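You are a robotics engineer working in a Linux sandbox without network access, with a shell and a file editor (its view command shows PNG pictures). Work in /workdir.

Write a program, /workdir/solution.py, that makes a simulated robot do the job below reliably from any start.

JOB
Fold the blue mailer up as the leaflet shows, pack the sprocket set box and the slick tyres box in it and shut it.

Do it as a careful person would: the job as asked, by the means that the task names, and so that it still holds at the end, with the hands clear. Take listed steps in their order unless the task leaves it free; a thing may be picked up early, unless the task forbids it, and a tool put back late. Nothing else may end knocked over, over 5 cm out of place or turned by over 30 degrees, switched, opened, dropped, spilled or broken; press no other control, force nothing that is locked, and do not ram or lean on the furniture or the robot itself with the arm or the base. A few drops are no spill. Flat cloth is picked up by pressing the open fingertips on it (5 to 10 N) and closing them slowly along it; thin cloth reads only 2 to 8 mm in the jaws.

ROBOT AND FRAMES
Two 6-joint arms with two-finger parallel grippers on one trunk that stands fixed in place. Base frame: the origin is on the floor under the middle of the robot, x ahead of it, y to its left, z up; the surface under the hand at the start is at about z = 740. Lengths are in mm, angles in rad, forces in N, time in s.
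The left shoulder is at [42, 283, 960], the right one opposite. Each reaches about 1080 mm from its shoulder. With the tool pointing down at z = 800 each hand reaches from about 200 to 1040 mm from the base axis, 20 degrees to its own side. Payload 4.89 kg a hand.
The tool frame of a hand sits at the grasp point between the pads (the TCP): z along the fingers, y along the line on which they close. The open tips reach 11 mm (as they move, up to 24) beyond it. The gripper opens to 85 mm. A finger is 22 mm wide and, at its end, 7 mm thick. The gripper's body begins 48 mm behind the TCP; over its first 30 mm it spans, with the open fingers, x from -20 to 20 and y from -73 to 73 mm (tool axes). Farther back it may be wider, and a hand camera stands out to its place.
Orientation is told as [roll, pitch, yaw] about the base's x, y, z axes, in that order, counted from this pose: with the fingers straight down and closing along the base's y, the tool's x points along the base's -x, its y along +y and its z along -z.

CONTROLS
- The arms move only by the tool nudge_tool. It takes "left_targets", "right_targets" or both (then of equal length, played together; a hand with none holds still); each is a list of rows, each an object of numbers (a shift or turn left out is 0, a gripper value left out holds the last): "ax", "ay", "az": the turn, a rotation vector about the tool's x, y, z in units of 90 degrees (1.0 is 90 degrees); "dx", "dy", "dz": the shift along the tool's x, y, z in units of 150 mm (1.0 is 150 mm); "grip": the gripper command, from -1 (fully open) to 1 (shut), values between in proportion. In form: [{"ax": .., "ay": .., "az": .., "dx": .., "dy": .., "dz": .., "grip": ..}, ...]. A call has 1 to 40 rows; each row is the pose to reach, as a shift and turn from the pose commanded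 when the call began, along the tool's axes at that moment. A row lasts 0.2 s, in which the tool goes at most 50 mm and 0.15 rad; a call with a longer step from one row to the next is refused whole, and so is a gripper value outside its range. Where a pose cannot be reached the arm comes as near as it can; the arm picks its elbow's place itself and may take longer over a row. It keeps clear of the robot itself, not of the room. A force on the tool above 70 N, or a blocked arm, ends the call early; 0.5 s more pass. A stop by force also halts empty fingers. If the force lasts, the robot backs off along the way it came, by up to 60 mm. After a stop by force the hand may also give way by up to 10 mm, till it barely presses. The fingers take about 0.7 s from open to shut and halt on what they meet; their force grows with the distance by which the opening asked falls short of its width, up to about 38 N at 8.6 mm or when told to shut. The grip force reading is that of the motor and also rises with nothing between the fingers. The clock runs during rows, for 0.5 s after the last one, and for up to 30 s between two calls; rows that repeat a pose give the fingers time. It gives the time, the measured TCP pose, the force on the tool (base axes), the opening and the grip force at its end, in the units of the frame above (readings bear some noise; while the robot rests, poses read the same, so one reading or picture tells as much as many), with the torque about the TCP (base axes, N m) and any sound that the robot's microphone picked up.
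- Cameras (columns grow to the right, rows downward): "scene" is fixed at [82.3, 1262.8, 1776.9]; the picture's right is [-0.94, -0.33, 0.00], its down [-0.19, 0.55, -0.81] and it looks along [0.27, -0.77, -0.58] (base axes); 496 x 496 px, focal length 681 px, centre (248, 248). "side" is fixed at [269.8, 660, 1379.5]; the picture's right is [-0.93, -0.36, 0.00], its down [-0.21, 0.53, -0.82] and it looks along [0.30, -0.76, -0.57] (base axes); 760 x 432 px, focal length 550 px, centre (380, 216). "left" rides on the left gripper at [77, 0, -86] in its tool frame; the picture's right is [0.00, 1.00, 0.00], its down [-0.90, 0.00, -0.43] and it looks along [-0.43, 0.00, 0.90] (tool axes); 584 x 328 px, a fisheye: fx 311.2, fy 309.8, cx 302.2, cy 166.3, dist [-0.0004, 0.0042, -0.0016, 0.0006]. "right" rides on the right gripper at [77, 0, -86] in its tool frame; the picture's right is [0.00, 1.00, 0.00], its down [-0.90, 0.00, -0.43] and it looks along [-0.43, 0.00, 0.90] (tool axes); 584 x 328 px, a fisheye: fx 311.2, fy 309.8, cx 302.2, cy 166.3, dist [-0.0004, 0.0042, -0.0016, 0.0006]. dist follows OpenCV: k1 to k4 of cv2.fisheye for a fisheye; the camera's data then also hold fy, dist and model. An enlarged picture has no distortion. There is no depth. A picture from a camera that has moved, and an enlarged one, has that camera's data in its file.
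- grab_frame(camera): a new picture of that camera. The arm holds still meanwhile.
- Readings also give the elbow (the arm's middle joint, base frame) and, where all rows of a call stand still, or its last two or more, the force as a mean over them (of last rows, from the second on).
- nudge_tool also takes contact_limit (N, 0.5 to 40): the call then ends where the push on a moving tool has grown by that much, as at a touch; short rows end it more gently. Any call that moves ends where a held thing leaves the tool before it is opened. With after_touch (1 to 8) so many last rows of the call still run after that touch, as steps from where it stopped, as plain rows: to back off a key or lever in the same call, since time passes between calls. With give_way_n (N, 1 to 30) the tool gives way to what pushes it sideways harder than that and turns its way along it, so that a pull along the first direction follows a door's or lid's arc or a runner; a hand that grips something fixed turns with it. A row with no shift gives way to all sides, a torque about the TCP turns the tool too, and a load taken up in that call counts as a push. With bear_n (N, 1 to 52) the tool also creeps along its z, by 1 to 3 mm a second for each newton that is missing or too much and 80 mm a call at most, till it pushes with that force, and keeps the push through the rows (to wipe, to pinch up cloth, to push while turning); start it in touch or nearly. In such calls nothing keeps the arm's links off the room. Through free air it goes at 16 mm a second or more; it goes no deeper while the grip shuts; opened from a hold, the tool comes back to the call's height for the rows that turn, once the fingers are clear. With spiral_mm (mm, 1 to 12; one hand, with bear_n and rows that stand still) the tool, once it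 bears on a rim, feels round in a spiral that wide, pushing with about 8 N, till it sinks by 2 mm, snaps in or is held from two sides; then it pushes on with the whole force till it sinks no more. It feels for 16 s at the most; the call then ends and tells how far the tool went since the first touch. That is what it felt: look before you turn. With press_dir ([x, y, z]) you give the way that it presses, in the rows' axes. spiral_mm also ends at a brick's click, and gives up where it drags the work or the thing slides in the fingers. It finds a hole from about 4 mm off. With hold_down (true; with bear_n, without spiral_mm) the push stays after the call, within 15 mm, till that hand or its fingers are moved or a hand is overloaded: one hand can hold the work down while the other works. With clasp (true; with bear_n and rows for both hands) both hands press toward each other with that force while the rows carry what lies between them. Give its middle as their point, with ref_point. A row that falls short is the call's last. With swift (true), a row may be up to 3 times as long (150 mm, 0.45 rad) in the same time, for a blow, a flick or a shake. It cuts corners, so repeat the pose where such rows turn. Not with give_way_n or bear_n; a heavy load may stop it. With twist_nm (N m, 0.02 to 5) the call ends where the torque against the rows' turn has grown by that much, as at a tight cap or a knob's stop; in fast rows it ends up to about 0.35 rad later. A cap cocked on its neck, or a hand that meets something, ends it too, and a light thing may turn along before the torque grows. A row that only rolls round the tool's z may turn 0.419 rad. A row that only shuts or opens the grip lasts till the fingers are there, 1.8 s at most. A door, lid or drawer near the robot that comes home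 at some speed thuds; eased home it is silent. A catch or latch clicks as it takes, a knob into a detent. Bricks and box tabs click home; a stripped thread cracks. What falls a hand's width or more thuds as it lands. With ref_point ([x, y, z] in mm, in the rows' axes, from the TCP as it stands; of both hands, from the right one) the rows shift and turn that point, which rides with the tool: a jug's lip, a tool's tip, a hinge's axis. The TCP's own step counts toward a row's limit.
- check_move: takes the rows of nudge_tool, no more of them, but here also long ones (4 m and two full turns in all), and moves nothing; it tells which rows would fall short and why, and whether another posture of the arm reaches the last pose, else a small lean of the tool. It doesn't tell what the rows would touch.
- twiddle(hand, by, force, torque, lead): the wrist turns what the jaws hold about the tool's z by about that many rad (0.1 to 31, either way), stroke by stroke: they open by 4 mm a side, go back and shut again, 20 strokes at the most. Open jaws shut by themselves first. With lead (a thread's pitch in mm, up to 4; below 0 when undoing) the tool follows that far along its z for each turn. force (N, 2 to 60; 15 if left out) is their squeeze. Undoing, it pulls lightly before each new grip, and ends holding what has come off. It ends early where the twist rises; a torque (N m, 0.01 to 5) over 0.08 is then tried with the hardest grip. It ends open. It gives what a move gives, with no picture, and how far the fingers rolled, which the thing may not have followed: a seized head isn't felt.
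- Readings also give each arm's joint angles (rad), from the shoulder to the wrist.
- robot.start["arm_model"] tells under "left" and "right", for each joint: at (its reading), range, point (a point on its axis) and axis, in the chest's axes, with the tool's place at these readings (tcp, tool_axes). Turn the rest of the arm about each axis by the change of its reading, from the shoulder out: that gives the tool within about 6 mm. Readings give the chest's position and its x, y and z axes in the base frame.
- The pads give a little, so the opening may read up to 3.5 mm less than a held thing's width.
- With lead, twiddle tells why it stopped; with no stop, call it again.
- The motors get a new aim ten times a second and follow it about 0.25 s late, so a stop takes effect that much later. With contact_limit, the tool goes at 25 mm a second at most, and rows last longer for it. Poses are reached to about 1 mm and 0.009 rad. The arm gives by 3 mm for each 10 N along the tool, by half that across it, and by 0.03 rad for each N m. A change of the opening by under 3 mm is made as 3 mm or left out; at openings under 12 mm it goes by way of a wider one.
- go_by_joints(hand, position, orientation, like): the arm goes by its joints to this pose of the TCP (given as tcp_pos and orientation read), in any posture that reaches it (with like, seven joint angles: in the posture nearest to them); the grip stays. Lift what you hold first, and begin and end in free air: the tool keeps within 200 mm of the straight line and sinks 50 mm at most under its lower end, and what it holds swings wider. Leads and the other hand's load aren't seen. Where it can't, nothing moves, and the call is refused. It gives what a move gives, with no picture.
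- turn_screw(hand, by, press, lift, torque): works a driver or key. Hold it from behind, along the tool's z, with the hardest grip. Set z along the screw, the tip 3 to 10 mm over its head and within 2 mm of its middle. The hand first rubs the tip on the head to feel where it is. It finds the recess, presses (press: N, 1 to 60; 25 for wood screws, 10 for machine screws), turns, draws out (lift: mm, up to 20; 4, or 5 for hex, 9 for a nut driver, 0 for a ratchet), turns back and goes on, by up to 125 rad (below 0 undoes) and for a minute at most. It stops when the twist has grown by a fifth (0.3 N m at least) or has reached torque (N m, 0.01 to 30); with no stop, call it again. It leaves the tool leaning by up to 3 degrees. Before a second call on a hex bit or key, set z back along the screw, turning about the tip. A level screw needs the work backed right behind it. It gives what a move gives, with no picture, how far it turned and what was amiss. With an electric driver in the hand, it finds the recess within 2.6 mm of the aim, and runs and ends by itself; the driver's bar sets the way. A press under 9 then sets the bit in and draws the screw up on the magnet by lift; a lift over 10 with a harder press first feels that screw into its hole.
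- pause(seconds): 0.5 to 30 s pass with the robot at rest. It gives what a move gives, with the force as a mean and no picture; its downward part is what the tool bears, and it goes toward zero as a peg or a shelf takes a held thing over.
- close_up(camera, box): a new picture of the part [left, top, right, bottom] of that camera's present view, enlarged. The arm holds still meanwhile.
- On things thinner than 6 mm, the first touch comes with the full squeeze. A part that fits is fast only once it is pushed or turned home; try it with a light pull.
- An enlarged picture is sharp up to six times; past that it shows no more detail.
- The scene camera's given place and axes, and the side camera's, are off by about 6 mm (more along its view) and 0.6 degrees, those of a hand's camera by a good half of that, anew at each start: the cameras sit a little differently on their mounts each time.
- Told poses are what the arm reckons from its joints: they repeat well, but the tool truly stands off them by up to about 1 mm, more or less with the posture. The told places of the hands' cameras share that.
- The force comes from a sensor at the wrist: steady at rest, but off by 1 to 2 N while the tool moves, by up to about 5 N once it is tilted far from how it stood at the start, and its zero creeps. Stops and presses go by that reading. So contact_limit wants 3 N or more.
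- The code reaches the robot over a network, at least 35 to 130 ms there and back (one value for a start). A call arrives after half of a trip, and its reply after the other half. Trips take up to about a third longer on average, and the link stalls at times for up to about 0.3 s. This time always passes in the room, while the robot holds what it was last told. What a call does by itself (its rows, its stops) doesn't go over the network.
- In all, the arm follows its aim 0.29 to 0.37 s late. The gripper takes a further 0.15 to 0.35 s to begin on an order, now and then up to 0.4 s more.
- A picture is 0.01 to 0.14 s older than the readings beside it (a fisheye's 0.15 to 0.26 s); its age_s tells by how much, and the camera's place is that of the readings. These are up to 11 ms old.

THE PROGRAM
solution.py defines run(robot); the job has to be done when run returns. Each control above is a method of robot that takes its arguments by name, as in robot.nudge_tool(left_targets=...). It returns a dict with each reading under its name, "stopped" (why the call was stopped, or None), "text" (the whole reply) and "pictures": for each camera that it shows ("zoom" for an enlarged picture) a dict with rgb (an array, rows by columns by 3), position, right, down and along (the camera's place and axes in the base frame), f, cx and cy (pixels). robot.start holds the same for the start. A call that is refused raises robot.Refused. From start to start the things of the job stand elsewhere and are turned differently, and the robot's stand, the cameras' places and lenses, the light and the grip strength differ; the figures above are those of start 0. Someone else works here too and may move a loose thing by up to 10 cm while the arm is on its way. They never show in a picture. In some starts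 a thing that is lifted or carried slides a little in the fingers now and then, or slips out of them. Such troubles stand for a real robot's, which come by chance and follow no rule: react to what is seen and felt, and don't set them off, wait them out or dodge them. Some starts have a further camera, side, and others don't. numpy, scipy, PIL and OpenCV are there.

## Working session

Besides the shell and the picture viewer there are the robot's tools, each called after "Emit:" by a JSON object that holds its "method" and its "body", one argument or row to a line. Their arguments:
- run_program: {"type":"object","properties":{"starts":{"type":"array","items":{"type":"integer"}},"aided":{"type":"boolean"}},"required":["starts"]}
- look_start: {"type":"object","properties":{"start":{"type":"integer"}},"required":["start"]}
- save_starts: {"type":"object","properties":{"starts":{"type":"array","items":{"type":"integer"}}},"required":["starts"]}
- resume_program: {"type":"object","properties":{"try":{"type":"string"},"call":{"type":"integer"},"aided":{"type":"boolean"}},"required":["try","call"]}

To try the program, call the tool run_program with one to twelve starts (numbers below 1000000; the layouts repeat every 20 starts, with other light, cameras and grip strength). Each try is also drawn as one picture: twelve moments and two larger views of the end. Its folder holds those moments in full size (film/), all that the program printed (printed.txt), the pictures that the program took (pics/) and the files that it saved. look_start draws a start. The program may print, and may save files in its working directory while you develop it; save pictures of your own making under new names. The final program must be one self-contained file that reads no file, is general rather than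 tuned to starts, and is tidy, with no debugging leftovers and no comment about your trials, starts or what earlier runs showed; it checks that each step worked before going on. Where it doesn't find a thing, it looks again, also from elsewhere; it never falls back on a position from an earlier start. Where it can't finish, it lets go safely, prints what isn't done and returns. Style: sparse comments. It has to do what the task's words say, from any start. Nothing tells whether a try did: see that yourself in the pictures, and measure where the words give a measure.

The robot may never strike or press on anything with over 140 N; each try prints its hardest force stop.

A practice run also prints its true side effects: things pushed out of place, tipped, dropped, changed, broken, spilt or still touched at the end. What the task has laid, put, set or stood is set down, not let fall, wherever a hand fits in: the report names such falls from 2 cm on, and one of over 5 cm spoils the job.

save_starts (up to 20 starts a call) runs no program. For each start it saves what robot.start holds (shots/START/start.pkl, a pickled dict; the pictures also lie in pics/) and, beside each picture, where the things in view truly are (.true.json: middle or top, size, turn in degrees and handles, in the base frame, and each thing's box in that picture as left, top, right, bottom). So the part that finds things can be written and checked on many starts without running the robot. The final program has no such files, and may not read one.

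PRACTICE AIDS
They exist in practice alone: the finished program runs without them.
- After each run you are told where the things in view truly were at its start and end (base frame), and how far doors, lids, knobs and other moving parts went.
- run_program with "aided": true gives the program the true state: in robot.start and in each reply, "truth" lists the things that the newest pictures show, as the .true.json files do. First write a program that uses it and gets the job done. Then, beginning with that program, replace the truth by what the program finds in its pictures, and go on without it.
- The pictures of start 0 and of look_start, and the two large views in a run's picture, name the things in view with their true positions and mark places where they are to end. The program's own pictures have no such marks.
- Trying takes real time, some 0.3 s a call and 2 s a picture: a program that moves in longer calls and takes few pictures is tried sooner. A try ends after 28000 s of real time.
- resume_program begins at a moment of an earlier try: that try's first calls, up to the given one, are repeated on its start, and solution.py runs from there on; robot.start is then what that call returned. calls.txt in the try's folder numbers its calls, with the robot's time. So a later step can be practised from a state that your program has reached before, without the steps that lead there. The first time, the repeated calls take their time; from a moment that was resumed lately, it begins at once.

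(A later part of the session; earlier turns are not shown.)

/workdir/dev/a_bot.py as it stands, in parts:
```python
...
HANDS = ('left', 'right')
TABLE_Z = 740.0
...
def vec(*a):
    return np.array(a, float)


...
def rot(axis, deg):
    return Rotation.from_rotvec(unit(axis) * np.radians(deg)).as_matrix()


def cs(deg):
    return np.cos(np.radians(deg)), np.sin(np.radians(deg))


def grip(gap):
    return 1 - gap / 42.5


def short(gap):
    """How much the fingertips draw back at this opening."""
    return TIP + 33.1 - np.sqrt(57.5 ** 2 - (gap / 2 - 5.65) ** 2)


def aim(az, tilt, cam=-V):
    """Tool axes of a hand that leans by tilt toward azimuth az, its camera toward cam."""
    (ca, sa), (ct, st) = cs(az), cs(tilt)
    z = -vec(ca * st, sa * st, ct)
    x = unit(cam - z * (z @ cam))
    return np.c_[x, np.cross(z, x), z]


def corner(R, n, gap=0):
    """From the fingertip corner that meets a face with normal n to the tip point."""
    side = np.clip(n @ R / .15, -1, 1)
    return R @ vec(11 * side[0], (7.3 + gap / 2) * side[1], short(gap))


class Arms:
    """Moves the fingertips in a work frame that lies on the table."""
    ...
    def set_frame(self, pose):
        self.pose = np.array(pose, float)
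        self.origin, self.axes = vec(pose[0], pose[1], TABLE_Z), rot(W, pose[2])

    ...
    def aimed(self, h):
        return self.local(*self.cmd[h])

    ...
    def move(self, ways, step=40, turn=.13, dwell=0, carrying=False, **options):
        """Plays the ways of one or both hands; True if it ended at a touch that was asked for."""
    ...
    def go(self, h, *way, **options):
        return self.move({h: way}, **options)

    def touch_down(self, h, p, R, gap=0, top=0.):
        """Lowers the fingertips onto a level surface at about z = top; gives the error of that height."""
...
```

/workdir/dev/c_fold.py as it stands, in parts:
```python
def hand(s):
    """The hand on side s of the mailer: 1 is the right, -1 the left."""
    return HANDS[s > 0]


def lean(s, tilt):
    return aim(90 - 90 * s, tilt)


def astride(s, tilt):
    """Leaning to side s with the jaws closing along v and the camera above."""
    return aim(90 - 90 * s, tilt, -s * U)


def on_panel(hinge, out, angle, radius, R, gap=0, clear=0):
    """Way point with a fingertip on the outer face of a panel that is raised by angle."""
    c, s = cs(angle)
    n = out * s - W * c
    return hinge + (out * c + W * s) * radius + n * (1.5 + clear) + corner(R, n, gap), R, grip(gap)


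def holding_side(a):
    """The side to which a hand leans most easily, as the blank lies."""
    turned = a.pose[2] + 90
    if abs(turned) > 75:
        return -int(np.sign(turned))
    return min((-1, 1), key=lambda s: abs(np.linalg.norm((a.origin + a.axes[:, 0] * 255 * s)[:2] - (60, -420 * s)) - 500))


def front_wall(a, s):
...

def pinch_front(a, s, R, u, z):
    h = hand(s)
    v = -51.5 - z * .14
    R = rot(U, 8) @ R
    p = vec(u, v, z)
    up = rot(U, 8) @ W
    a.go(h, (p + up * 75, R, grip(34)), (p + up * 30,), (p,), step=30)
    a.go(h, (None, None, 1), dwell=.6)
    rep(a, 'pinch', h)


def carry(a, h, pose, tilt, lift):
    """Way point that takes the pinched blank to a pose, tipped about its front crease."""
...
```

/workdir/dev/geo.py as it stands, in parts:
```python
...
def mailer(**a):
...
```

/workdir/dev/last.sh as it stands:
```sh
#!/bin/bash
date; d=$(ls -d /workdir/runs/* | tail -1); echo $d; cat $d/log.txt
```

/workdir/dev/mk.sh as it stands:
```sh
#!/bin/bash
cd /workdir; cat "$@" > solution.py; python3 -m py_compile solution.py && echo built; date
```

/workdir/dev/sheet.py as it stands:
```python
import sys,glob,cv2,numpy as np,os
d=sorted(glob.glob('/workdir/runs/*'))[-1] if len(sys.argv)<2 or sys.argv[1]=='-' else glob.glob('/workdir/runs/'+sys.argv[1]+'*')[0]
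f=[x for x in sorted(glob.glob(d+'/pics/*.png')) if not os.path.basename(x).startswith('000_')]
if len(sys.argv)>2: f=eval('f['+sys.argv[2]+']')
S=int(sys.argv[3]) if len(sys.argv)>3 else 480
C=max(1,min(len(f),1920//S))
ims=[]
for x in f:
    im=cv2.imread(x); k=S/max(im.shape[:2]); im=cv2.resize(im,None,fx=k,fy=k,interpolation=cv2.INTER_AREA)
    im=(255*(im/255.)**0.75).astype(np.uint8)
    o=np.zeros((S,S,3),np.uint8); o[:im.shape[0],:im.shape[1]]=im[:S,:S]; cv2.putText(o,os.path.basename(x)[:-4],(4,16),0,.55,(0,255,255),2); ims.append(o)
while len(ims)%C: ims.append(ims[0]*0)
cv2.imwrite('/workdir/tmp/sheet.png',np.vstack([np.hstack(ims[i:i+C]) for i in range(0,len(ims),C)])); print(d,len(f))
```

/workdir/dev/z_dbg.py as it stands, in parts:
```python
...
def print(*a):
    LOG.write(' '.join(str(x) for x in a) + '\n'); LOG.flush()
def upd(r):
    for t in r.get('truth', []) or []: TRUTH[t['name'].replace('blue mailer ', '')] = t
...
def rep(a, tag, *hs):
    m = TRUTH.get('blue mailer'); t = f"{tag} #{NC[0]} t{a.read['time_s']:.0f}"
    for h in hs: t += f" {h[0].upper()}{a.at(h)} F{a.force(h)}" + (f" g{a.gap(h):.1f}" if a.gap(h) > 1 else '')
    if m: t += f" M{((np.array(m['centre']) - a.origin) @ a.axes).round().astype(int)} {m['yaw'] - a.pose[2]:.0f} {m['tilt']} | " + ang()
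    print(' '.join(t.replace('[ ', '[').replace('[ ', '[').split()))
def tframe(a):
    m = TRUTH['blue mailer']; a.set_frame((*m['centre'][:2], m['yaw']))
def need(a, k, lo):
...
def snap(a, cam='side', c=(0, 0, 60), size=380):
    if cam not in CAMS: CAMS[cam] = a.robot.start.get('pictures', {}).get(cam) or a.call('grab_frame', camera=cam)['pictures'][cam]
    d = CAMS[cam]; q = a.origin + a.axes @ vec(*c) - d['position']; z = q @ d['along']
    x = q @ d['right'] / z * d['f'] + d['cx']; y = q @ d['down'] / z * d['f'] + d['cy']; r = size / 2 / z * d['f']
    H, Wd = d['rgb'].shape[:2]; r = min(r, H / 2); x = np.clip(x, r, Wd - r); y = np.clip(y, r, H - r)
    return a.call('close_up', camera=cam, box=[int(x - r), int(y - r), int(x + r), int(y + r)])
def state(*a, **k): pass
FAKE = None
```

```bash
cd /workdir
python3 - <<'E'
s=open('dev/c_fold.py').read()
i=s.index('def pinch_front')
s=s[:i]+'''def carry(a, h, tilt, lift, pose=None):
    """Way point that tips the pinched blank about its front crease, lifts it and takes it to a pose."""
    tip, R = a.aimed(h)
    pose = a.pose if pose is None else pose
    foot, tip_up, turn = vec(0, -51.5, 0), rot(U, tilt), rot(W, pose[2] - a.pose[2])
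    shift = (vec(pose[0], pose[1], TABLE_Z) - a.origin) @ a.axes
    return turn @ (tip_up @ (tip - foot) + foot) + shift + W * lift, turn @ tip_up @ R


def square_up(a, s, goal):
    h, other, start = hand(-s), hand(s), a.pose
    a.go(other, (vec(s * 75, 22, 110),))
    a.set_frame(goal)
    a.go(other, (vec(s * 340, -20, 230), lean(s, 30)))
    a.set_frame(start)
    camera = U if start[2] < -90 else -U
    R = rot(U, 8) @ aim(0, 0, camera)
    a.go(h, (vec(-s * 20, -80, 120), aim(0, 0, camera - V)), (vec(0, -64, 90), R, grip(34)), (vec(0, -57.7, 44),), (vec(0, -53.5, 14),))
    a.go(h, (None, None, 1), dwell=.6)
    rep(a, 'pinch', h)
    way = [carry(a, h, 14, 8), carry(a, h, 22, 45)]
    way += [carry(a, h, 22, 45, start + (goal - start) * f) for f in (.25, .5, .75, 1)]
    last = [carry(a, h, 14, 8, goal), carry(a, h, 0, 0, goal)]
    a.go(h, *way[:2], step=15, turn=.08, carrying=True); rep(a, 'up', h)
    a.go(h, *way[2:], step=30, turn=.1, carrying=True); rep(a, 'turned', h)
    a.go(h, *last, step=12, turn=.08, carrying=True); rep(a, 'down', h)
    a.set_frame(goal)
    a.go(h, (None, None, grip(34)), dwell=.6)
    a.go(h, (a.aimed(h)[0] + vec(0, -10, 80),), (vec(-s * 200, -60, 150), aim(0, 0, camera)))
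    rep(a, 'free', h)


def take_front(a, s, u, tilt):
    """The hand on side s pinches the front wall, one fingertip on the base."""
    h, R = hand(s), astride(s, tilt)
    a.go(h, (vec(s * u, -58, 100), R, grip(34)), (vec(s * u, -57, 45),))
    a.touch_down(h, (s * u, -52), R, 24, 3)
    a.go(h, (a.aimed(h)[0] + vec(0, .5, .5), None, 1), dwell=1)
    a.go(h, (a.aimed(h)[0] - W * 3.5,))
    rep(a, 'take', h)


def slip_under(a, s, tilt, lift, *way):
    """The hand on side s lifts the blank so that the other gets a finger under it."""
    h, rest = hand(s), a.aimed(hand(s))
    half, full = carry(a, h, tilt / 2, lift * .6 + 3), carry(a, h, tilt, lift + 3)
    a.go(h, half, full, step=12, turn=.08, carrying=True); rep(a, 'tip', h)
    a.go(hand(-s), *way, step=20); rep(a, 'under', hand(-s))
    a.go(h, half, rest, step=12, turn=.08, carrying=True); rep(a, 'down', *HANDS)


def back_wall(a, s):
    h = hand(s)

    def at(angle, radius, u, az, tilt, clear=0):
        return on_panel(vec(s * u, 51.5, 1.5), V, angle, radius, aim(90 - s * (90 - az), tilt), clear=clear)
    a.go(h, (vec(s * 130, 225, 110), lean(s, 35), 1), (vec(s * 110, 232, 30), lean(s, 50)))
    slip_under(a, -s, 30, 30, (vec(s * 90, 232, 15),), (vec(s * 50, 232, 15),))
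    a.go(h, at(25, 180, 50, 0, 55, 8), step=18); rep(a, 'a25', *HANDS)
    a.go(h, at(40, 175, 55, 10, 62, 6), at(52, 165, 60, 22, 68, 2), step=22)
    rep(a, 'a52', *HANDS)
    a.go(h, at(57, 130, 66, 25, 68), at(64, 100, 66, 28, 66), at(76, 85, 64, 30, 60), step=22)
    rep(a, 'a76', *HANDS)
    a.go(h, at(90, 76, 62, 28, 54), at(108, 66, 58, 20, 46), at(125, 58, 55, 8, 40), at(146, 54, 52, 0, 36), step=14, dwell=5)
    state(a, dict(FW=90, BW=143), touch=('FW', 'BW', 'base', 'LFE')); a.move({h: [(a.aimed(h)[0] + W * .01,)], hand(-s): [(a.aimed(hand(-s))[0] + W * .01,)]}) if FAKE else 0; state(a)
    rep(a, 'a144', *HANDS); snap(a)
    a.go(h, at(125, 58, 55, 8, 40), at(105, 66, 58, 20, 46), at(86, 76, 64, 28, 54), at(68, 80, 70, 30, 62),
         (vec(s * 150, 105, 90), aim(90 - s * 75, 55)), (vec(s * 210, 60, 110), lean(s, 45)), step=25)
    rep(a, 'rel')


def ear(a, s, k, wall, over=160):
    """Folds in the ear on side s of the front (k = -1) or back (k = 1) wall."""
    h, R = hand(s), lean(s, 50)
    cw, sw = cs(wall)
    inward = vec(0, -k * sw, cw)

    def at(angle):
        c, t = cs(angle)
        n = s * U * t - inward * c
        p = vec(s * 80, k * (51.5 + 16 * cw), 0) + (s * U * c + inward * t) * 34 + n * 1.5 + corner(R, n)
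        return (vec(p[0], p[1], 16),)
    v = at(-22)[0][1]
    a.go(h, (vec(s * 175, v, 50), R, 1), (vec(s * 145, v, 20),), at(-22), step=35)
    a.go(h, *map(at, (0, 25, 50, 75, 100, 125, 145, over)), step=12, dwell=4.4)
    rep(a, 'ear', h)
    a.go(h, at(130), at(100), at(75), (vec(s * 112, k * 12, 18),), (vec(s * 160, k * 12, 35),), step=25)
    rep(a, 'rel')
'''
open('dev/c_fold.py','w').write(s)
E
cat > dev/e5.py <<'E'
def run(robot):
    a = Arms(robot); upd(robot.start); tframe(a)
    try:
        s = holding_side(a)
        front_wall(a, s); tframe(a)
        square_up(a, s, vec(a.pose[0] - 25, a.pose[1], -90)); tframe(a)
        a.move({'left': [(vec(-130, -58, 150), astride(-1, 50))], 'right': [(vec(200, 100, 150), lean(1, 30))]})
        take_front(a, -1, 68, 65)
        back_wall(a, 1)
        ear(a, 1, -1, 90); ear(a, 1, 1, 82); snap(a)
    except Trouble as e: print('Trouble', e)
E
python3 - <<'E'
s=open('dev/z_dbg.py').read()
s=s.replace("a.set_frame((*m['centre'][:2], m['yaw']))","a.set_frame((*m['centre'][:2], (m['yaw'] + 270) % 360 - 270))")
open('dev/z_dbg.py','w').write(s)
E
dev/mk.sh dev/a_bot.py dev/z_dbg.py dev/c_fold.py dev/e5.py; time python3 dev/fake.py 0 2 12 17 15 11 13 14 16 5
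```

```text
built
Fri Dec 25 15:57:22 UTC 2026
== 0 t119 take: lJ-1.69(q6); tip: lJ-1.52(q6); down: lJ-1.52(q6); a144: lJ-1.52(q6) lM0(fol+/LFE) rM5(pad+/L); ear: rJ0.13(q3); ear: rE9(drv-/slick)
== 2 t118 take: lJ0.17(q3); tip: lJ0.15(q3); down: lJ0.15(q3); a144: lJ0.23(q3) lM0(fol+/LFE) rM5(pad+/L); ear: rJ0.08(q3); rel: rJ0.24(q3)
== 12 t119 take: lJ-2.05(q6); tip: lJ-2.14(q6); down: lJ-2.12(q6); a144: lJ-1.99(q6) lM0(fol+/LFE) rM5(pad+/L); ear: rJ-0.05(q3); rel: rJ0.13(q3); ear: rJ0.21(q3); rel: rJ0.19(q3)
== 17 t122 take: lJ0.2(q3); tip: lJ0.17(q3); down: lJ0.17(q3); a144: lM0(fol+/LFE) rM5(pad+/L); ear: rJ0.11(q3); ear: rE9(drv-/slick)
== 15 t121 take: lJ0.17(q3); tip: lJ0.14(q3); down: lJ0.14(q3); a144: lJ0.23(q3) lM0(fol+/LFE) rM5(pad+/L); ear: rJ0.09(q3)
== 11 t120 take: lJ0.22(q3); tip: lJ0.1(q3); down: lJ0.11(q3); a144: lM0(fol+/LFE) rM5(pad+/L); ear: rJ0.17(q3)
== 13 t118 take: lJ-1.83(q6); tip: lJ-1.73(q6); down: lJ-1.73(q6); a144: lJ-1.72(q6) lM0(fol+/LFE) rM5(pad+/L); ear: rJ0.13(q3)
== 14 t113 a144: lM0(fol+/LFE) rM5(pad+/L); ear: rE9(drv-/slick)
== 16 t114 take: lT0(w2); tip: lT0(w2); down: lT0(w2); a144: lT0(w2) lM0(fol+/LFE) rM5(pad+/L); ear: rE14(cou-/slick)
== 5 t113 a144: lM0(fol+/LFE) rM5(pad+/L)
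real	0m16.237s
user	0m31.718s
sys	0m0.158s
```

```bash
cd /workdir && python3 - <<'E'
s=open('dev/c_fold.py').read()
s=s.replace("(vec(-s * 200, -60, 150), aim(0, 0, camera)))","(vec(-s * 130, -40, 150), lean(s, 0)))")
i=s.index('def ear')
s=s[:i]+'''def ear(a, s, k, wall, over=160):
    """Folds in the ear on side s of the front (k = -1) or back (k = 1) wall."""
    h = hand(s)
    R, z = (lean(s, 50), 20) if k > 0 else (lean(s, 20), 28)
    cw, sw = cs(wall)
    inward = vec(0, -k * sw, cw)

    def at(angle):
        c, t = cs(angle)
        n = s * U * t - inward * c
        p = vec(s * 80, k * (51.5 + z * cw), 0) + (s * U * c + inward * t) * 34 + n * 1.5 + corner(R, n)
        return (vec(p[0], p[1], z),)
    v = at(-24)[0][1]
    a.go(h, (vec(s * 160, v, 60), R, 1), (vec(s * 140, v, z + 4),), at(-24), step=35)
    for e in (0, 25, 50, 75, 100, 125, 145, over) if FAKE else ():
        a.go(h, at(e)); key = 'LR'[s > 0] + 'FB'[k > 0] + 'E'
        state(a, {'FW': 90, 'BW': 82, key: e, **({'LR'[s > 0] + 'FE': 95} if k > 0 else {})}, touch=(key,)); a.go(h, (a.aimed(h)[0] + W * .01,)); state(a); rep(a, f'e{e}')
    a.go(h, *map(at, (0, 25, 50, 75, 100, 125, 145, over)), step=12, dwell=4.4)
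    rep(a, 'ear', *HANDS)
    a.go(h, at(130), at(100), at(75), (vec(s * 112, k * 12, z + 2),), (vec(s * 160, k * 12, 50),), step=25)
    rep(a, 'rel')
'''
open('dev/c_fold.py','w').write(s)
s=open('dev/e5.py').read()
s=s.replace("vec(a.pose[0] - 25, a.pose[1], -90)","vec(a.pose[0] - (25 if a.pose[0] > 450 else 0), np.clip(a.pose[1], -70, 0), -90)").replace("68, 65","68, 57")
open('dev/e5.py','w').write(s)
E
dev/mk.sh dev/a_bot.py dev/z_dbg.py dev/c_fold.py dev/e5.py; time python3 dev/fake.py 12 17 13 14 16 5
```

```text
built
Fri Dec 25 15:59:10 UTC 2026
== 12 t150 take: lJ0.12(q3); tip: lJ0.07(q3); down: lJ0.07(q3); a144: lJ0.16(q3) lM0(cou-/LLW) rM5(pad+/L); e0: rJ0.18(q3); e145: rM6(spr+/RFE); e160: rM1(spr-/RFE); e100: rM3(pad+/RFE); e160: rM4(body/RLW)
== 17 t155 tip: lJ0.2(q3); down: lJ0.2(q3); a144: lM0(cou-/LLW) rM5(pad+/L); e145: rM6(spr+/RFE); e160: rM1(spr-/RFE); e0: rE13(drv-/slick); e100: rM3(pad+/RFE); e160: rM4(body/RLW); ear: rE14(cou-/slick)
== 13 t149 take: lJ0.24(q3); tip: lJ0.19(q3); down: lJ0.19(q3); a144: lM0(cou-/LLW) rM5(pad+/L); e145: rM6(spr+/RFE); e160: rM1(spr-/RFE); e100: rM3(pad+/RFE); e160: rM4(body/RLW)
== 14 t148 a144: lM0(cou-/LLW) rM5(pad+/L); e145: rM6(spr+/RFE); e160: rM1(spr-/RFE); e0: rE13(drv-/slick); e100: rM3(pad+/RFE); e160: rM4(body/RLW)
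== 16 t147 a144: lM0(cou-/LLW) rM5(pad+/L); e145: rM6(spr+/RFE); e160: rM1(spr-/RFE); e100: rM3(pad+/RFE); e160: rM4(body/RLW)
== 5 t148 a144: lM0(cou-/LLW) rM5(pad+/L); e145: rM6(spr+/RFE); e160: rM1(spr-/RFE); e100: rM3(pad+/RFE); e160: rM4(body/RLW)
real	0m11.380s
user	0m21.898s
sys	0m0.158s
```

Emit:
{"method": "run_program", "body": {
  "starts": [12],
  "aided": true
}}

```text
start 12: the program ran to its end; ended at 80 s after 32 calls; force stops 0; side effects: spares mailer front is still touched; spares mailer left front ear is still touched; picture: runs/021_start12/film.png
truly, at the start (base frame, mm): blue mailer middle [386.0, 12.0, 741.0], turned -40.0 degrees; sprocket set box middle [469.0, 325.0, 749.0], turned -51.0 degrees; blue mailer inside top [389.0, 15.0, 743.0], turned -40.0 degrees; slick tyres box middle [455.0, -304.0, 749.0], turned 134.0 degrees; blue mailer tuck flap middle [542.0, 198.0, 741.0], turned to -0.0 degrees (shut 90.0, open 0.0); blue mailer lid middle [492.0, 138.0, 741.0], turned to -0.0 degrees (shut 90.0, open 0.0); blue mailer left lid wing middle [419.0, 199.0, 741.0], turned to 0.0 degrees (shut 90.0, open 0.0); blue mailer right lid wing middle [565.0, 77.0, 741.0], turned to 0.0 degrees (shut 90.0, open 0.0); blue mailer back wall middle [440.0, 76.0, 741.0], turned to -0.0 degrees (shut 90.0, open 0.0); blue mailer left back ear middle [360.0, 140.0, 741.0], turned to 0.0 degrees (shut 90.0, open 0.0); blue mailer right back ear middle [517.0, 9.0, 741.0], turned to 0.0 degrees (shut 90.0, open 0.0); blue mailer right inner wall middle [527.0, -106.0, 741.0], turned to -0.0 degrees (shut 90.0, open 0.0); blue mailer right wall top middle [501.0, -84.0, 741.0], turned to -0.0 degrees (shut 90.0, open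 0.0); blue mailer right front ear middle [413.0, -117.0, 741.0], turned to -0.0 degrees (shut 90.0, open 0.0); blue mailer right outer wall middle [475.0, -62.0, 741.0], turned to -0.0 degrees (shut 90.0, open 0.0); blue mailer left outer wall middle [298.0, 86.0, 741.0], turned to -0.0 degrees (shut 90.0, open 0.0)
truly, at the end (base frame, mm): blue mailer middle [392.0, 2.0, 750.0], turned -90.0 degrees; sprocket set box middle [469.0, 325.0, 749.0], turned -51.0 degrees; blue mailer inside top [396.0, 2.0, 752.0], turned -90.0 degrees; slick tyres box middle [455.0, -304.0, 749.0], turned 134.0 degrees; blue mailer left front ear middle [335.0, 104.0, 782.0], turned to 0.0 degrees (shut 90.0, open 0.0); blue mailer left outer wall middle [392.0, 117.0, 751.0], turned to 0.2 degrees (shut 90.0, open 0.0); blue mailer right lid wing middle [556.0, -93.0, 745.0], turned to 0.2 degrees (shut 90.0, open 0.0); blue mailer left wall top middle [392.0, 152.0, 752.0], turned to -0.0 degrees (shut 90.0, open 0.0); blue mailer front wall middle [335.0, 2.0, 783.0], turned to 78.2 degrees (shut 90.0, open 0.0); blue mailer left inner wall middle [392.0, 186.0, 752.0], turned to -0.0 degrees (shut 90.0, open 0.0); blue mailer tuck flap middle [634.0, 2.0, 743.0], turned to 0.1 degrees (shut 90.0, open 0.0); blue mailer left back ear middle [473.0, 104.0, 748.0], turned to 0.1 degrees (shut 90.0, open 0.0); blue mailer lid middle [556.0, 2.0, 745.0], turned to 0.1 degrees (shut 90.0, open 0.0); blue mailer right back ear middle [473.0, -101.0, 747.0], turned to 0.1 degrees (shut 90.0, open 0.0); blue mailer back wall middle [475.0, 2.0, 748.0], turned to 0.0 degrees (shut 90.0, open 0.0); blue mailer right front ear middle [335.0, -101.0, 781.0], turned to -0.3 degrees (shut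 90.0, open 0.0)
truly, parts that move: blue mailer tuck flap turns from 90 (shut) to 0 (open) degrees: -0 at the start, -0 to 0.1 on the way, 0.1 at the end; blue mailer lid turns from 90 (shut) to 0 (open) degrees: -0 at the start, -0 to 0.1 on the way, 0.1 at the end; blue mailer left lid wing turns from 90 (shut) to 0 (open) degrees: 0 at the start, 0 to 0 on the way, 0 at the end; blue mailer right lid wing turns from 90 (shut) to 0 (open) degrees: 0 at the start, 0 to 0.2 on the way, 0.2 at the end; blue mailer back wall turns from 90 (shut) to 0 (open) degrees: -0 at the start, -0 to 0.2 on the way, 0 at the end; blue mailer left back ear turns from 90 (shut) to 0 (open) degrees: 0 at the start, 0 to 0.2 on the way, 0.1 at the end; blue mailer right back ear turns from 90 (shut) to 0 (open) degrees: 0 at the start, 0 to 0.1 on the way, 0.1 at the end; blue mailer right inner wall turns from 90 (shut) to 0 (open) degrees: -0 at the start, -0 to -0 on the way, 0 at the end
```

```bash
cd /workdir && dev/last.sh
```

```text
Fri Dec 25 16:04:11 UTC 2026
/workdir/runs/021_start12
bear #9 t17 L[50.9 -123.1 0.1] F[-0.3 -12.5 0.3] R[62.9 24.3 6.6] F[-3.3 2.1 35.4] M[0 3 1] 0 0 |
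a48 #10 t23 L[51.7 -104.6 44.5] F[-3.5 -11.3 6.8] M[1 3 1] 0 0 | FW45
off #11 t25 L[41.3 -130.3 18. ] F[-0.3 -0.5 -0.3] M[1 3 1] 0 0 | FW21
over #13 t35 L[-17.7 -23.6 31.2] F[4.1 -5.7 5.3] R[63. 25.2 6.6] F[-3.3 4.3 34.8] M[1 5 1] -1 0 | FW141 LFE-12 RFE-12
rel #14 t38 M[1 5 1] -1 0 | FW82 LFE-0 RFE-0
pinch #19 t50 L[1.7 -53. 13.5] F[0.5 0.2 0.4] g2.8 M[-1 1 2] 0 0 |
up #20 t52 L[1.2 -58.3 57.3] F[0.8 -0.1 -0.2] g2.8 M[-1 -1 40] 0 8 | FW52
turned #21 t55 L[-33.4 -48.4 57. ] F[0. 0.6 -1.1] g2.8 M[8 -9 39] -49 9 |
down #22 t58 L[-29.9 -45.5 13.6] F[-0.9 -0.2 -0.2] g2.8 M[9 -9 2] -49 0 | FW82
free #24 t64 L[-129.2 -38.7 149.8] F[0.2 -0.5 -0.1] g34.0 M[-1 1 2] 0 0 |
take #30 t76 L[-67.9 -50.5 12.2] F[-0.6 -2.4 10.4] g2.8 M[-1 1 2] 0 0 | FW90
   ! 32 ["left hand out of reach, approached as far as the arm can: row 4 (row 4: the arm would meet the robot's body; short by 7.0 mm and 0.087 rad)"]
Trouble a pose is out of reach
```

```bash
cd /workdir
python3 - <<'E'
s=open('dev/c_fold.py').read()
i=s.index('def square_up'); j=s.index('def take_front')
s=s[:i]+'''def square_up(a, s, goal):
    """Carries the blank to the goal by its front wall and lays its lid on a finger of the hand on side s."""
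    h, other, start = hand(-s), hand(s), a.pose
    a.go(other, (vec(s * 75, 22, 110),))
    a.set_frame(goal)
    a.go(other, (vec(s * 330, 120, 200), lean(s, 20)))
    a.set_frame(start)
    camera = U if start[2] < -90 else -U
    R = rot(U, 8) @ aim(0, 0, camera)
    a.go(h, (vec(-s * 20, -80, 120), aim(0, 0, camera - V)), (vec(0, -64, 90), R, grip(34)), (vec(0, -57.7, 44),), (vec(0, -53.5, 14),))
    a.go(h, (None, None, 1), dwell=.6)
    rep(a, 'pinch', h)
    up = [carry(a, h, 8, 20), carry(a, h, 18, 175)]
    over = [carry(a, h, 18, 175, start + (goal - start) * f) for f in (.25, .5, .75, 1)]
    down = [carry(a, h, 18, 70, goal), carry(a, h, 8, 10, goal), carry(a, h, 0, 0, goal)]
    a.go(h, *up, step=25, carrying=True); rep(a, 'up', h)
    a.go(h, *over, step=30, turn=.1, carrying=True); rep(a, 'turned', h)
    a.set_frame(goal)
    R = aim(90 - s * 82, 50)
    a.go(other, (vec(s * 240, 225, 60), R, 1), (vec(s * 100, 234, 15),), (vec(s * 56, 234, 15),)); rep(a, 'under', other); snap(a, 'scene', (0, 100, 60), 600)
    a.set_frame(start)
    a.go(h, *down, step=16, turn=.08, carrying=True)
    a.set_frame(goal); rep(a, 'down', *HANDS)
    a.go(h, (None, None, grip(34)), dwell=.6)
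    a.go(h, (a.aimed(h)[0] + vec(0, -6, 85),), (vec(-s * 40, -58, 110), lean(s, 0)), (vec(-s * 68, -58, 110), astride(-s, 20)))
    rep(a, 'free', h)


'''+s[j:]
i=s.index('def slip_under'); j=s.index('def back_wall')
s=s[:i]+s[j:]
s=s.replace('''    a.go(h, (vec(s * 130, 225, 110), lean(s, 35), 1), (vec(s * 110, 232, 30), lean(s, 50)))
    slip_under(a, -s, 30, 30, (vec(s * 90, 232, 15),), (vec(s * 50, 232, 15),))
''','')
s=s.replace("at(25, 180, 50, 0, 55, 8)","at(25, 180, 52, 4, 55, 8)").replace("(lean(s, 20), 28)","(lean(s, 8), 33)")
open('dev/c_fold.py','w').write(s)
E
cat > dev/e5.py <<'E'
def run(robot):
    a = Arms(robot); upd(robot.start); tframe(a)
    try:
        s = holding_side(a)
        front_wall(a, s); tframe(a)
        square_up(a, s, vec(a.pose[0] - (25 if a.pose[0] > 450 else 0), -s * 40, -90))
        take_front(a, -s, 68, 57)
        back_wall(a, s)
        ear(a, s, -1, 90); ear(a, s, 1, 82); snap(a)
    except Trouble as e: print('Trouble', e)
E
dev/mk.sh dev/a_bot.py dev/z_dbg.py dev/c_fold.py dev/e5.py; time python3 dev/fake.py 12 17 13 14 16 5 2 15
```

```text
built
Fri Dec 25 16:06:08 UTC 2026
== 12 t147 under: rE11(plug/leaf); take: lJ0.18(q3); a144: lJ0.24(q3) lM0(cou-/LLW) rM5(pad+/L); e0: rJ0.22(q3); e0: rE9(drv-/slick); e25: rE9(drv-/slick); e50: rE12(cou-/slick); e100: rM3(pad+/RFE); e160: rM4(body/RLW); ear: rE9(drv-/slick)
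== 17 t151 under: lE11(plug/leaf); a144: lM5(pad+/L) rM0(cou+/RLW); e0: lE9(cou+/sproc); e25: lE9(cou+/sproc); e50: lE9(drv+/sproc); e75: lE10(drv+/sproc); e100: lM3(pad-/LFE); e160: lM3(palm/LLW); ear: lE9(drv+/sproc); rel: lE10(drv+/sproc)
== 13 t145 a144: lM0(cou-/LLW) rM5(pad+/L); e100: rM3(pad+/RFE); e160: rM4(body/RLW)
== 14 t144 a144: lM0(cou-/LLW) rM5(pad+/L); e0: rE9(drv-/slick); e25: rE9(drv-/slick); e50: rE9(drv-/slick); e75: rE14(cou-/slick); e100: rM3(pad+/RFE); e160: rM4(body/RLW); ear: rE9(drv-/slick); rel: rE14(cou-/slick)
== 16 t145 a144: lM5(pad+/L) rM0(cou+/RLW); e100: lM3(pad-/LFE); e160: lM3(palm/LLW)
== 5 t145 a144: lM0(cou-/LLW) rM5(pad+/L); e100: rM3(pad+/RFE); e160: rM4(body/RLW)
== 2 t147 under: lE11(plug/leaf); a144: lM5(pad+/L) rM0(cou+/RLW); e0: lE9(drv+/sproc); e25: lE9(cou+/sproc); e50: lE8(drv+/sproc); e75: lE9(cou+/sproc); e100: lE9(drv+/sproc) lM3(pad-/LFE); e125: lE12(drv+/sproc); e160: lM3(palm/LLW); ear: lE8(drv+/sproc); rel: lE9(drv+/sproc)
== 15 t151 under: rE11(plug/leaf); a144: lM0(cou-/LLW) rM5(pad+/L); e100: rM3(pad+/RFE); e160: rM4(body/RLW)
real	0m15.579s
user	0m30.071s
sys	0m0.160s
```

```bash
cd /workdir && cat >> dev/c_fold.py <<'E'


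def outer_wall(a, s):
    """The holding hand tips the blank, so that the hand on side s gets under its side wall."""
    h, hold, out = hand(s), hand(-s), s * U
    rest = a.aimed(hold)
    pivot, tip_up = -out * 213, rot(V, -s * 8)

    def at(angle, tilt, gap=0):
        return on_panel(vec(s * 83.2, 0, 1.5), out, angle, 106, aim(90 - s * 75, tilt), gap)
    R = aim(90 - s * 75, 45)
    a.move({hold: [(tip_up @ (rest[0] - pivot) + pivot + W * 4, tip_up @ rest[1])], h: [(vec(s * 245, 0, 60), R, 1)]}, step=20, carrying=True)
    rep(a, 'tip', hold)
    a.go(h, (vec(s * 238, 0, 14),), (vec(s * 190, 0, 14),), step=20)
    a.go(hold, rest, step=8, turn=.05, carrying=True); rep(a, 'down', *HANDS)
    a.go(h, at(15, 45), at(30, 45), at(45, 40), step=16); rep(a, 'a45', *HANDS)
    a.go(h, at(60, 30), at(75, 20), at(92, 8), step=16); rep(a, 'a92', *HANDS)


def roll(a, s):
    h, out = hand(s), s * U

    def at(angle, radius, gap):
        return on_panel(vec(s * 83.2, 0, 64.6), out, angle, radius, lean(s, 0), gap)[0] + W * 0, lean(s, 0), grip(gap)

    def over(inner, outer, z):
        gap = outer - inner
        return vec(s * (inner + outer) / 2, 0, z - short(gap)), lean(s, 0), grip(gap)
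    a.go(h, over(94, 94, 112), over(90, 150, 112), step=8); rep(a, 'open', h)
    a.go(h, over(70, 130, 112), over(52, 112, 100), step=12); rep(a, 'r45', h)
    a.go(h, over(41, 101, 84), over(36, 96, 66), step=10); rep(a, 'r90', h); snap(a)
    a.go(h, over(35, 94, 56), over(37, 86.5, 46), step=6); rep(a, 'down', h)
    a.go(h, over(40, 86, 30), step=6); rep(a, 'down', h); snap(a)
    a.go(h, over(48, 86, 22), over(57, 86, 18), step=3); rep(a, 'g30', h)
    a.go(h, over(66, 86, 16), over(71, 85.5, 16), step=2); rep(a, 'g14', h)
    p = over(75, 85, 16)[0]
    a.go(h, (p, None, 1), dwell=.6); rep(a, 'shut', h); snap(a)
    a.go(h, (p, None, grip(26)), dwell=.6); rep(a, 'open', h)
    a.go(h, (p + W * 90,), step=25); rep(a, 'away', h); snap(a)
E
sed -i 's/        ear(a, s, -1, 90); ear(a, s, 1, 82); snap(a)/&\n        outer_wall(a, s); roll(a, s)/' dev/e5.py
dev/mk.sh dev/a_bot.py dev/z_dbg.py dev/c_fold.py dev/e5.py; time python3 dev/fake.py 12 17 | sed 's/e0:.*ear:/../'
```

```text
built
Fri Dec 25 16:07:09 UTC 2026
== 12 t171 under: rE11(plug/leaf); take: lJ0.18(q3); a144: lJ0.24(q3) lM0(cou-/LLW) rM5(pad+/L); .. rE9(drv-/slick); tip: lJ0.21(q3); down: rE7(cou-/slick) lJ0.22(q3); a45: rE14(cou-/slick)
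== 17 t175 under: lE11(plug/leaf); a144: lM5(pad+/L) rM0(cou+/RLW); .. lE9(drv+/sproc); rel: lE10(drv+/sproc)
real	0m5.071s
user	0m9.520s
sys	0m0.052s
```

Emit:
{"method": "run_program", "body": {
  "starts": [12],
  "aided": true
}}

```text
start 12: the program ran to its end; ended at 151 s after 64 calls; force stops 0; side effects: spares mailer is still touched; spares mailer front is still touched; spares mailer left front ear is still touched; picture: runs/022_start12/film.png
truly, at the start (base frame, mm): blue mailer middle [386.0, 12.0, 741.0], turned -40.0 degrees; sprocket set box middle [469.0, 325.0, 749.0], turned -51.0 degrees; blue mailer inside top [389.0, 15.0, 743.0], turned -40.0 degrees; slick tyres box middle [455.0, -304.0, 749.0], turned 134.0 degrees; blue mailer tuck flap middle [542.0, 198.0, 741.0], turned to -0.0 degrees (shut 90.0, open 0.0); blue mailer lid middle [492.0, 138.0, 741.0], turned to -0.0 degrees (shut 90.0, open 0.0); blue mailer left lid wing middle [419.0, 199.0, 741.0], turned to 0.0 degrees (shut 90.0, open 0.0); blue mailer right lid wing middle [565.0, 77.0, 741.0], turned to 0.0 degrees (shut 90.0, open 0.0); blue mailer back wall middle [440.0, 76.0, 741.0], turned to -0.0 degrees (shut 90.0, open 0.0); blue mailer left back ear middle [360.0, 140.0, 741.0], turned to 0.0 degrees (shut 90.0, open 0.0); blue mailer right back ear middle [517.0, 9.0, 741.0], turned to 0.0 degrees (shut 90.0, open 0.0); blue mailer right inner wall middle [527.0, -106.0, 741.0], turned to -0.0 degrees (shut 90.0, open 0.0); blue mailer right wall top middle [501.0, -84.0, 741.0], turned to -0.0 degrees (shut 90.0, open 0.0); blue mailer right front ear middle [413.0, -117.0, 741.0], turned to -0.0 degrees (shut 90.0, open 0.0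); blue mailer right outer wall middle [475.0, -62.0, 741.0], turned to -0.0 degrees (shut 90.0, open 0.0); blue mailer left outer wall middle [298.0, 86.0, 741.0], turned to -0.0 degrees (shut 90.0, open 0.0)
truly, at the end (base frame, mm): blue mailer middle [391.0, -39.0, 742.0], turned -90.0 degrees; sprocket set box middle [469.0, 325.0, 749.0], turned -51.0 degrees; blue mailer inside top [395.0, -39.0, 743.0], turned -90.0 degrees; slick tyres box middle [455.0, -304.0, 749.0], turned 134.0 degrees; blue mailer left front ear middle [339.0, 64.0, 772.0], turned to 0.1 degrees (shut 90.0, open 0.0); blue mailer left outer wall middle [391.0, 76.0, 742.0], turned to 0.7 degrees (shut 90.0, open 0.0); blue mailer right wall top middle [391.0, -119.0, 805.0], turned to 79.4 degrees (shut 90.0, open 0.0); blue mailer left wall top middle [391.0, 111.0, 742.0], turned to 0.4 degrees (shut 90.0, open 0.0); blue mailer front wall middle [339.0, -39.0, 773.0], turned to 89.6 degrees (shut 90.0, open 0.0); blue mailer right inner wall middle [391.0, -115.0, 775.0], turned to 99.9 degrees (shut 90.0, open 0.0); blue mailer right outer wall middle [391.0, -122.0, 773.0], turned to 89.6 degrees (shut 90.0, open 0.0); blue mailer right front ear middle [362.0, -119.0, 772.0], turned to 89.5 degrees (shut 90.0, open 0.0); blue mailer left inner wall middle [391.0, 145.0, 743.0], turned to 0.3 degrees (shut 90.0, open 0.0); blue mailer left back ear middle [472.0, 64.0, 742.0], turned to 1.2 degrees (shut 90.0, open 0.0); blue mailer right back ear middle [472.0, -141.0, 742.0], turned to 1.1 degrees (shut 90.0, open 0.0); blue mailer back wall middle [474.0, -39.0, 742.0], turned to 0.0 degrees (shut 90.0, open 0.0)
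truly, parts that move: blue mailer tuck flap turns from 90 (shut) to 0 (open) degrees: -0 at the start, -0 to 0.1 on the way, 0.1 at the end; blue mailer lid turns from 90 (shut) to 0 (open) degrees: -0 at the start, -0 to 0.9 on the way, -0 at the end; blue mailer left lid wing turns from 90 (shut) to 0 (open) degrees: 0 at the start, 0 to 0.6 on the way, 0.6 at the end; blue mailer right lid wing turns from 90 (shut) to 0 (open) degrees: 0 at the start, 0 to 0.1 on the way, 0.1 at the end; blue mailer back wall turns from 90 (shut) to 0 (open) degrees: -0 at the start, -0.2 to 1.3 on the way, 0 at the end; blue mailer left back ear turns from 90 (shut) to 0 (open) degrees: 0 at the start, 0 to 1.4 on the way, 1.2 at the end; blue mailer right back ear turns from 90 (shut) to 0 (open) degrees: 0 at the start, 0 to 1.1 on the way, 1.1 at the end; blue mailer right inner wall turns from 90 (shut) to 0 (open) degrees: -0 at the start, -0 to 108.8 on the way, 99.9 at the end
```

```bash
cd /workdir && dev/last.sh; python3 dev/sheet.py - '0:12' 450
```

```text
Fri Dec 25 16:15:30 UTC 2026
/workdir/runs/022_start12
bear #9 t17 L[51.4 -122.9 0.1] F[-0.6 -12.3 1.5] R[62.6 24.3 6.6] F[-4.7 1.8 36.1] M[1 3 1] 0 0 |
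a48 #10 t23 L[52.1 -104.4 44.7] F[-2.8 -11.3 6.7] M[1 3 1] 0 0 | FW45
off #11 t25 L[40.6 -130.3 18.3] F[-0.1 -0.5 -0.2] M[1 3 1] 0 0 | FW21
over #13 t35 L[-18.3 -23.4 31. ] F[4.6 -5.2 6.1] R[63. 24.9 6.6] F[-4.2 3.9 35.6] M[2 4 1] -1 0 | FW141 LFE-12 RFE-12
rel #14 t37 M[2 4 1] -1 0 | FW82 LFE-0 RFE-0
pinch #19 t48 L[1. -52.6 14.1] F[-0.1 -0.2 0.7] g2.8 M[0 1 2] 0 0 |
up #20 t51 L[0.3 -56.8 187.5] F[0.2 -0.5 -1.2] g2.8 M[0 -1 162] 0 15 | FW49
turned #21 t54 L[-7.4 -77.5 187.8] F[-0.9 0.6 -1.1] g2.8 M[34 -41 163] -49 15 |
under #22 t57 R[55.6 231.3 15. ] F[-0.5 1.1 1.4] M[-1 -1 163] 0 15 |
down #24 t61 L[0.1 -52.5 14.2] F[-0.4 0.7 1.1] g3.2 R[55.8 231.2 14.9] F[-0.2 0.6 1.2] M[-1 1 8] 0 7 | FW88 BW1
free #26 t70 L[-68.5 -57.1 110.4] F[-0. -0.5 -0.4] g34.0 M[-4 0 2] 3 0 | FW82 BW0
take #31 t79 L[-68.3 -50.3 12.4] F[0.1 -1.8 9.6] g3.2 M[-1 2 2] 0 0 | FW90 LFE1 LBE1
a25 #32 t80 L[-68.3 -50.3 12.4] F[-0.1 -1.5 9.2] g2.8 R[55.8 226.8 62.3] F[0. 1.2 1.4] M[-1 2 2] 0 0 |
a52 #33 t82 L[-68.4 -50.3 12.4] F[0.4 -1.6 9.4] g2.8 R[59.8 163.3 121.5] F[-0.3 2. 1.8] M[-1 2 2] 0 0 |
a76 #34 t84 L[-68.4 -50.3 12.4] F[0.2 -1.2 9.7] g2.8 R[63.7 80.8 74.8] F[-0.6 1.5 2.1] M[-1 2 2] 0 0 |
a144 #35 t91 L[-68.4 -50.3 12.4] F[-0.4 -1.6 9.6] g2.8 R[45.4 16.1 36.7] F[0. 0.6 0.6] M[-1 2 2] 0 0 |
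rel #37 t95 M[-1 2 2] 0 0 |
ear #39 t106 L[-68.5 -50.3 12.3] F[-2.8 -1. 10.2] g3.2 R[55.4 -30. 32.1] F[-0.3 0.6 0.1] M[0 1 2] -1 0 | LFE-0 RFE163
rel #40 t108 M[0 1 2] 0 0 | RFE94
ear #42 t119 L[-68.2 -50.2 12.3] F[-1.9 -1.3 9.4] g2.8 R[51.6 27.7 19.2] F[-0.3 0.6 0.7] M[0 1 2] 0 0 |
rel #43 t122 M[0 1 2] 0 0 |
tip #45 t123 L[-71.1 -50.1 33.3] F[-0.5 -1.3 -0.7] g2.8 M[-2 1 29] 0 8 | FW86 LOW2
down #47 t127 L[-68.7 -50.4 12.1] F[-3.6 -1.9 7.5] g2.8 R[189.6 -3.2 12.9] F[0.9 1.6 1. ] M[-1 1 2] 0 0 | FW90 LOW1 RBE1 ROW12 RWT10 RIW10
a45 #48 t129 L[-68.6 -50.4 12. ] F[-0.9 -2.6 9.7] g2.8 R[164.4 -1.8 69.9] F[0. 0.6 -0.5] M[-1 1 2] 0 0 | ROW41 RWT8 RIW8
a92 #49 t131 L[-68.5 -50.4 12. ] F[-0.7 -2.6 10.2] g2.8 R[88.2 -4. 105.3] F[-0.5 -0.3 -0.4] M[-1 1 2] 0 0 | ROW88 RWT5 RIW5
open #50 t133 R[119.4 -3.3 106.4] F[0.1 -0.1 0.2] g60.0 M[-1 2 2] 0 0 |
r45 #51 t134 R[81.6 -3.7 94.2] F[0.8 1. 0.6] g60.0 M[-1 2 2] 0 0 | ROW90 RWT33 RIW14
r90 #52 t136 R[66. -2.9 60.8] F[0.4 -0.2 1.4] g60.0 M[-1 2 1] 0 0 | RWT78
down #54 t137 R[61.5 -3. 43.3] F[-0.2 -0.5 2.2] g49.9 M[-1 2 1] 0 0 | ROW89 RWT99 RIW16
down #55 t140 R[62.6 -2.9 27.4] F[-1.1 0.3 1.7] g47.6 M[-1 2 2] 0 0 | RFE92 RIW35
   ! 57 ['stopped in row 5 (right hand): the held thing left the tool; the commanded pose is now the measured one']
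g30 #58 t143 R[71.6 0.1 17.6] F[-2.1 -1.7 0.5] g29.2 M[-1 2 2] 0 0 | RFE91 RIW60
g14 #59 t145 R[76. 0. 18.5] F[-6.7 -1.1 4.1] g18.4 M[0 2 2] 0 0 | RFE89 RWT79 RIW90
shut #60 t147 R[79.7 0.5 18.3] F[-2.8 -2. 5.6] g9.2 M[-1 2 1] 0 0 | ROW90 RWT71 RIW109
open #62 t150 R[79.4 0.3 18.3] F[-0.7 0. 0. ] g26.5 M[-1 2 2] 0 0 | RWT79 RIW100
away #63 t151 R[80.2 -0.4 106.4] F[-0.8 -1.1 -0.2] g26.5 M[-1 2 2] 0 0 |
/workdir/runs/022_start12 7
```

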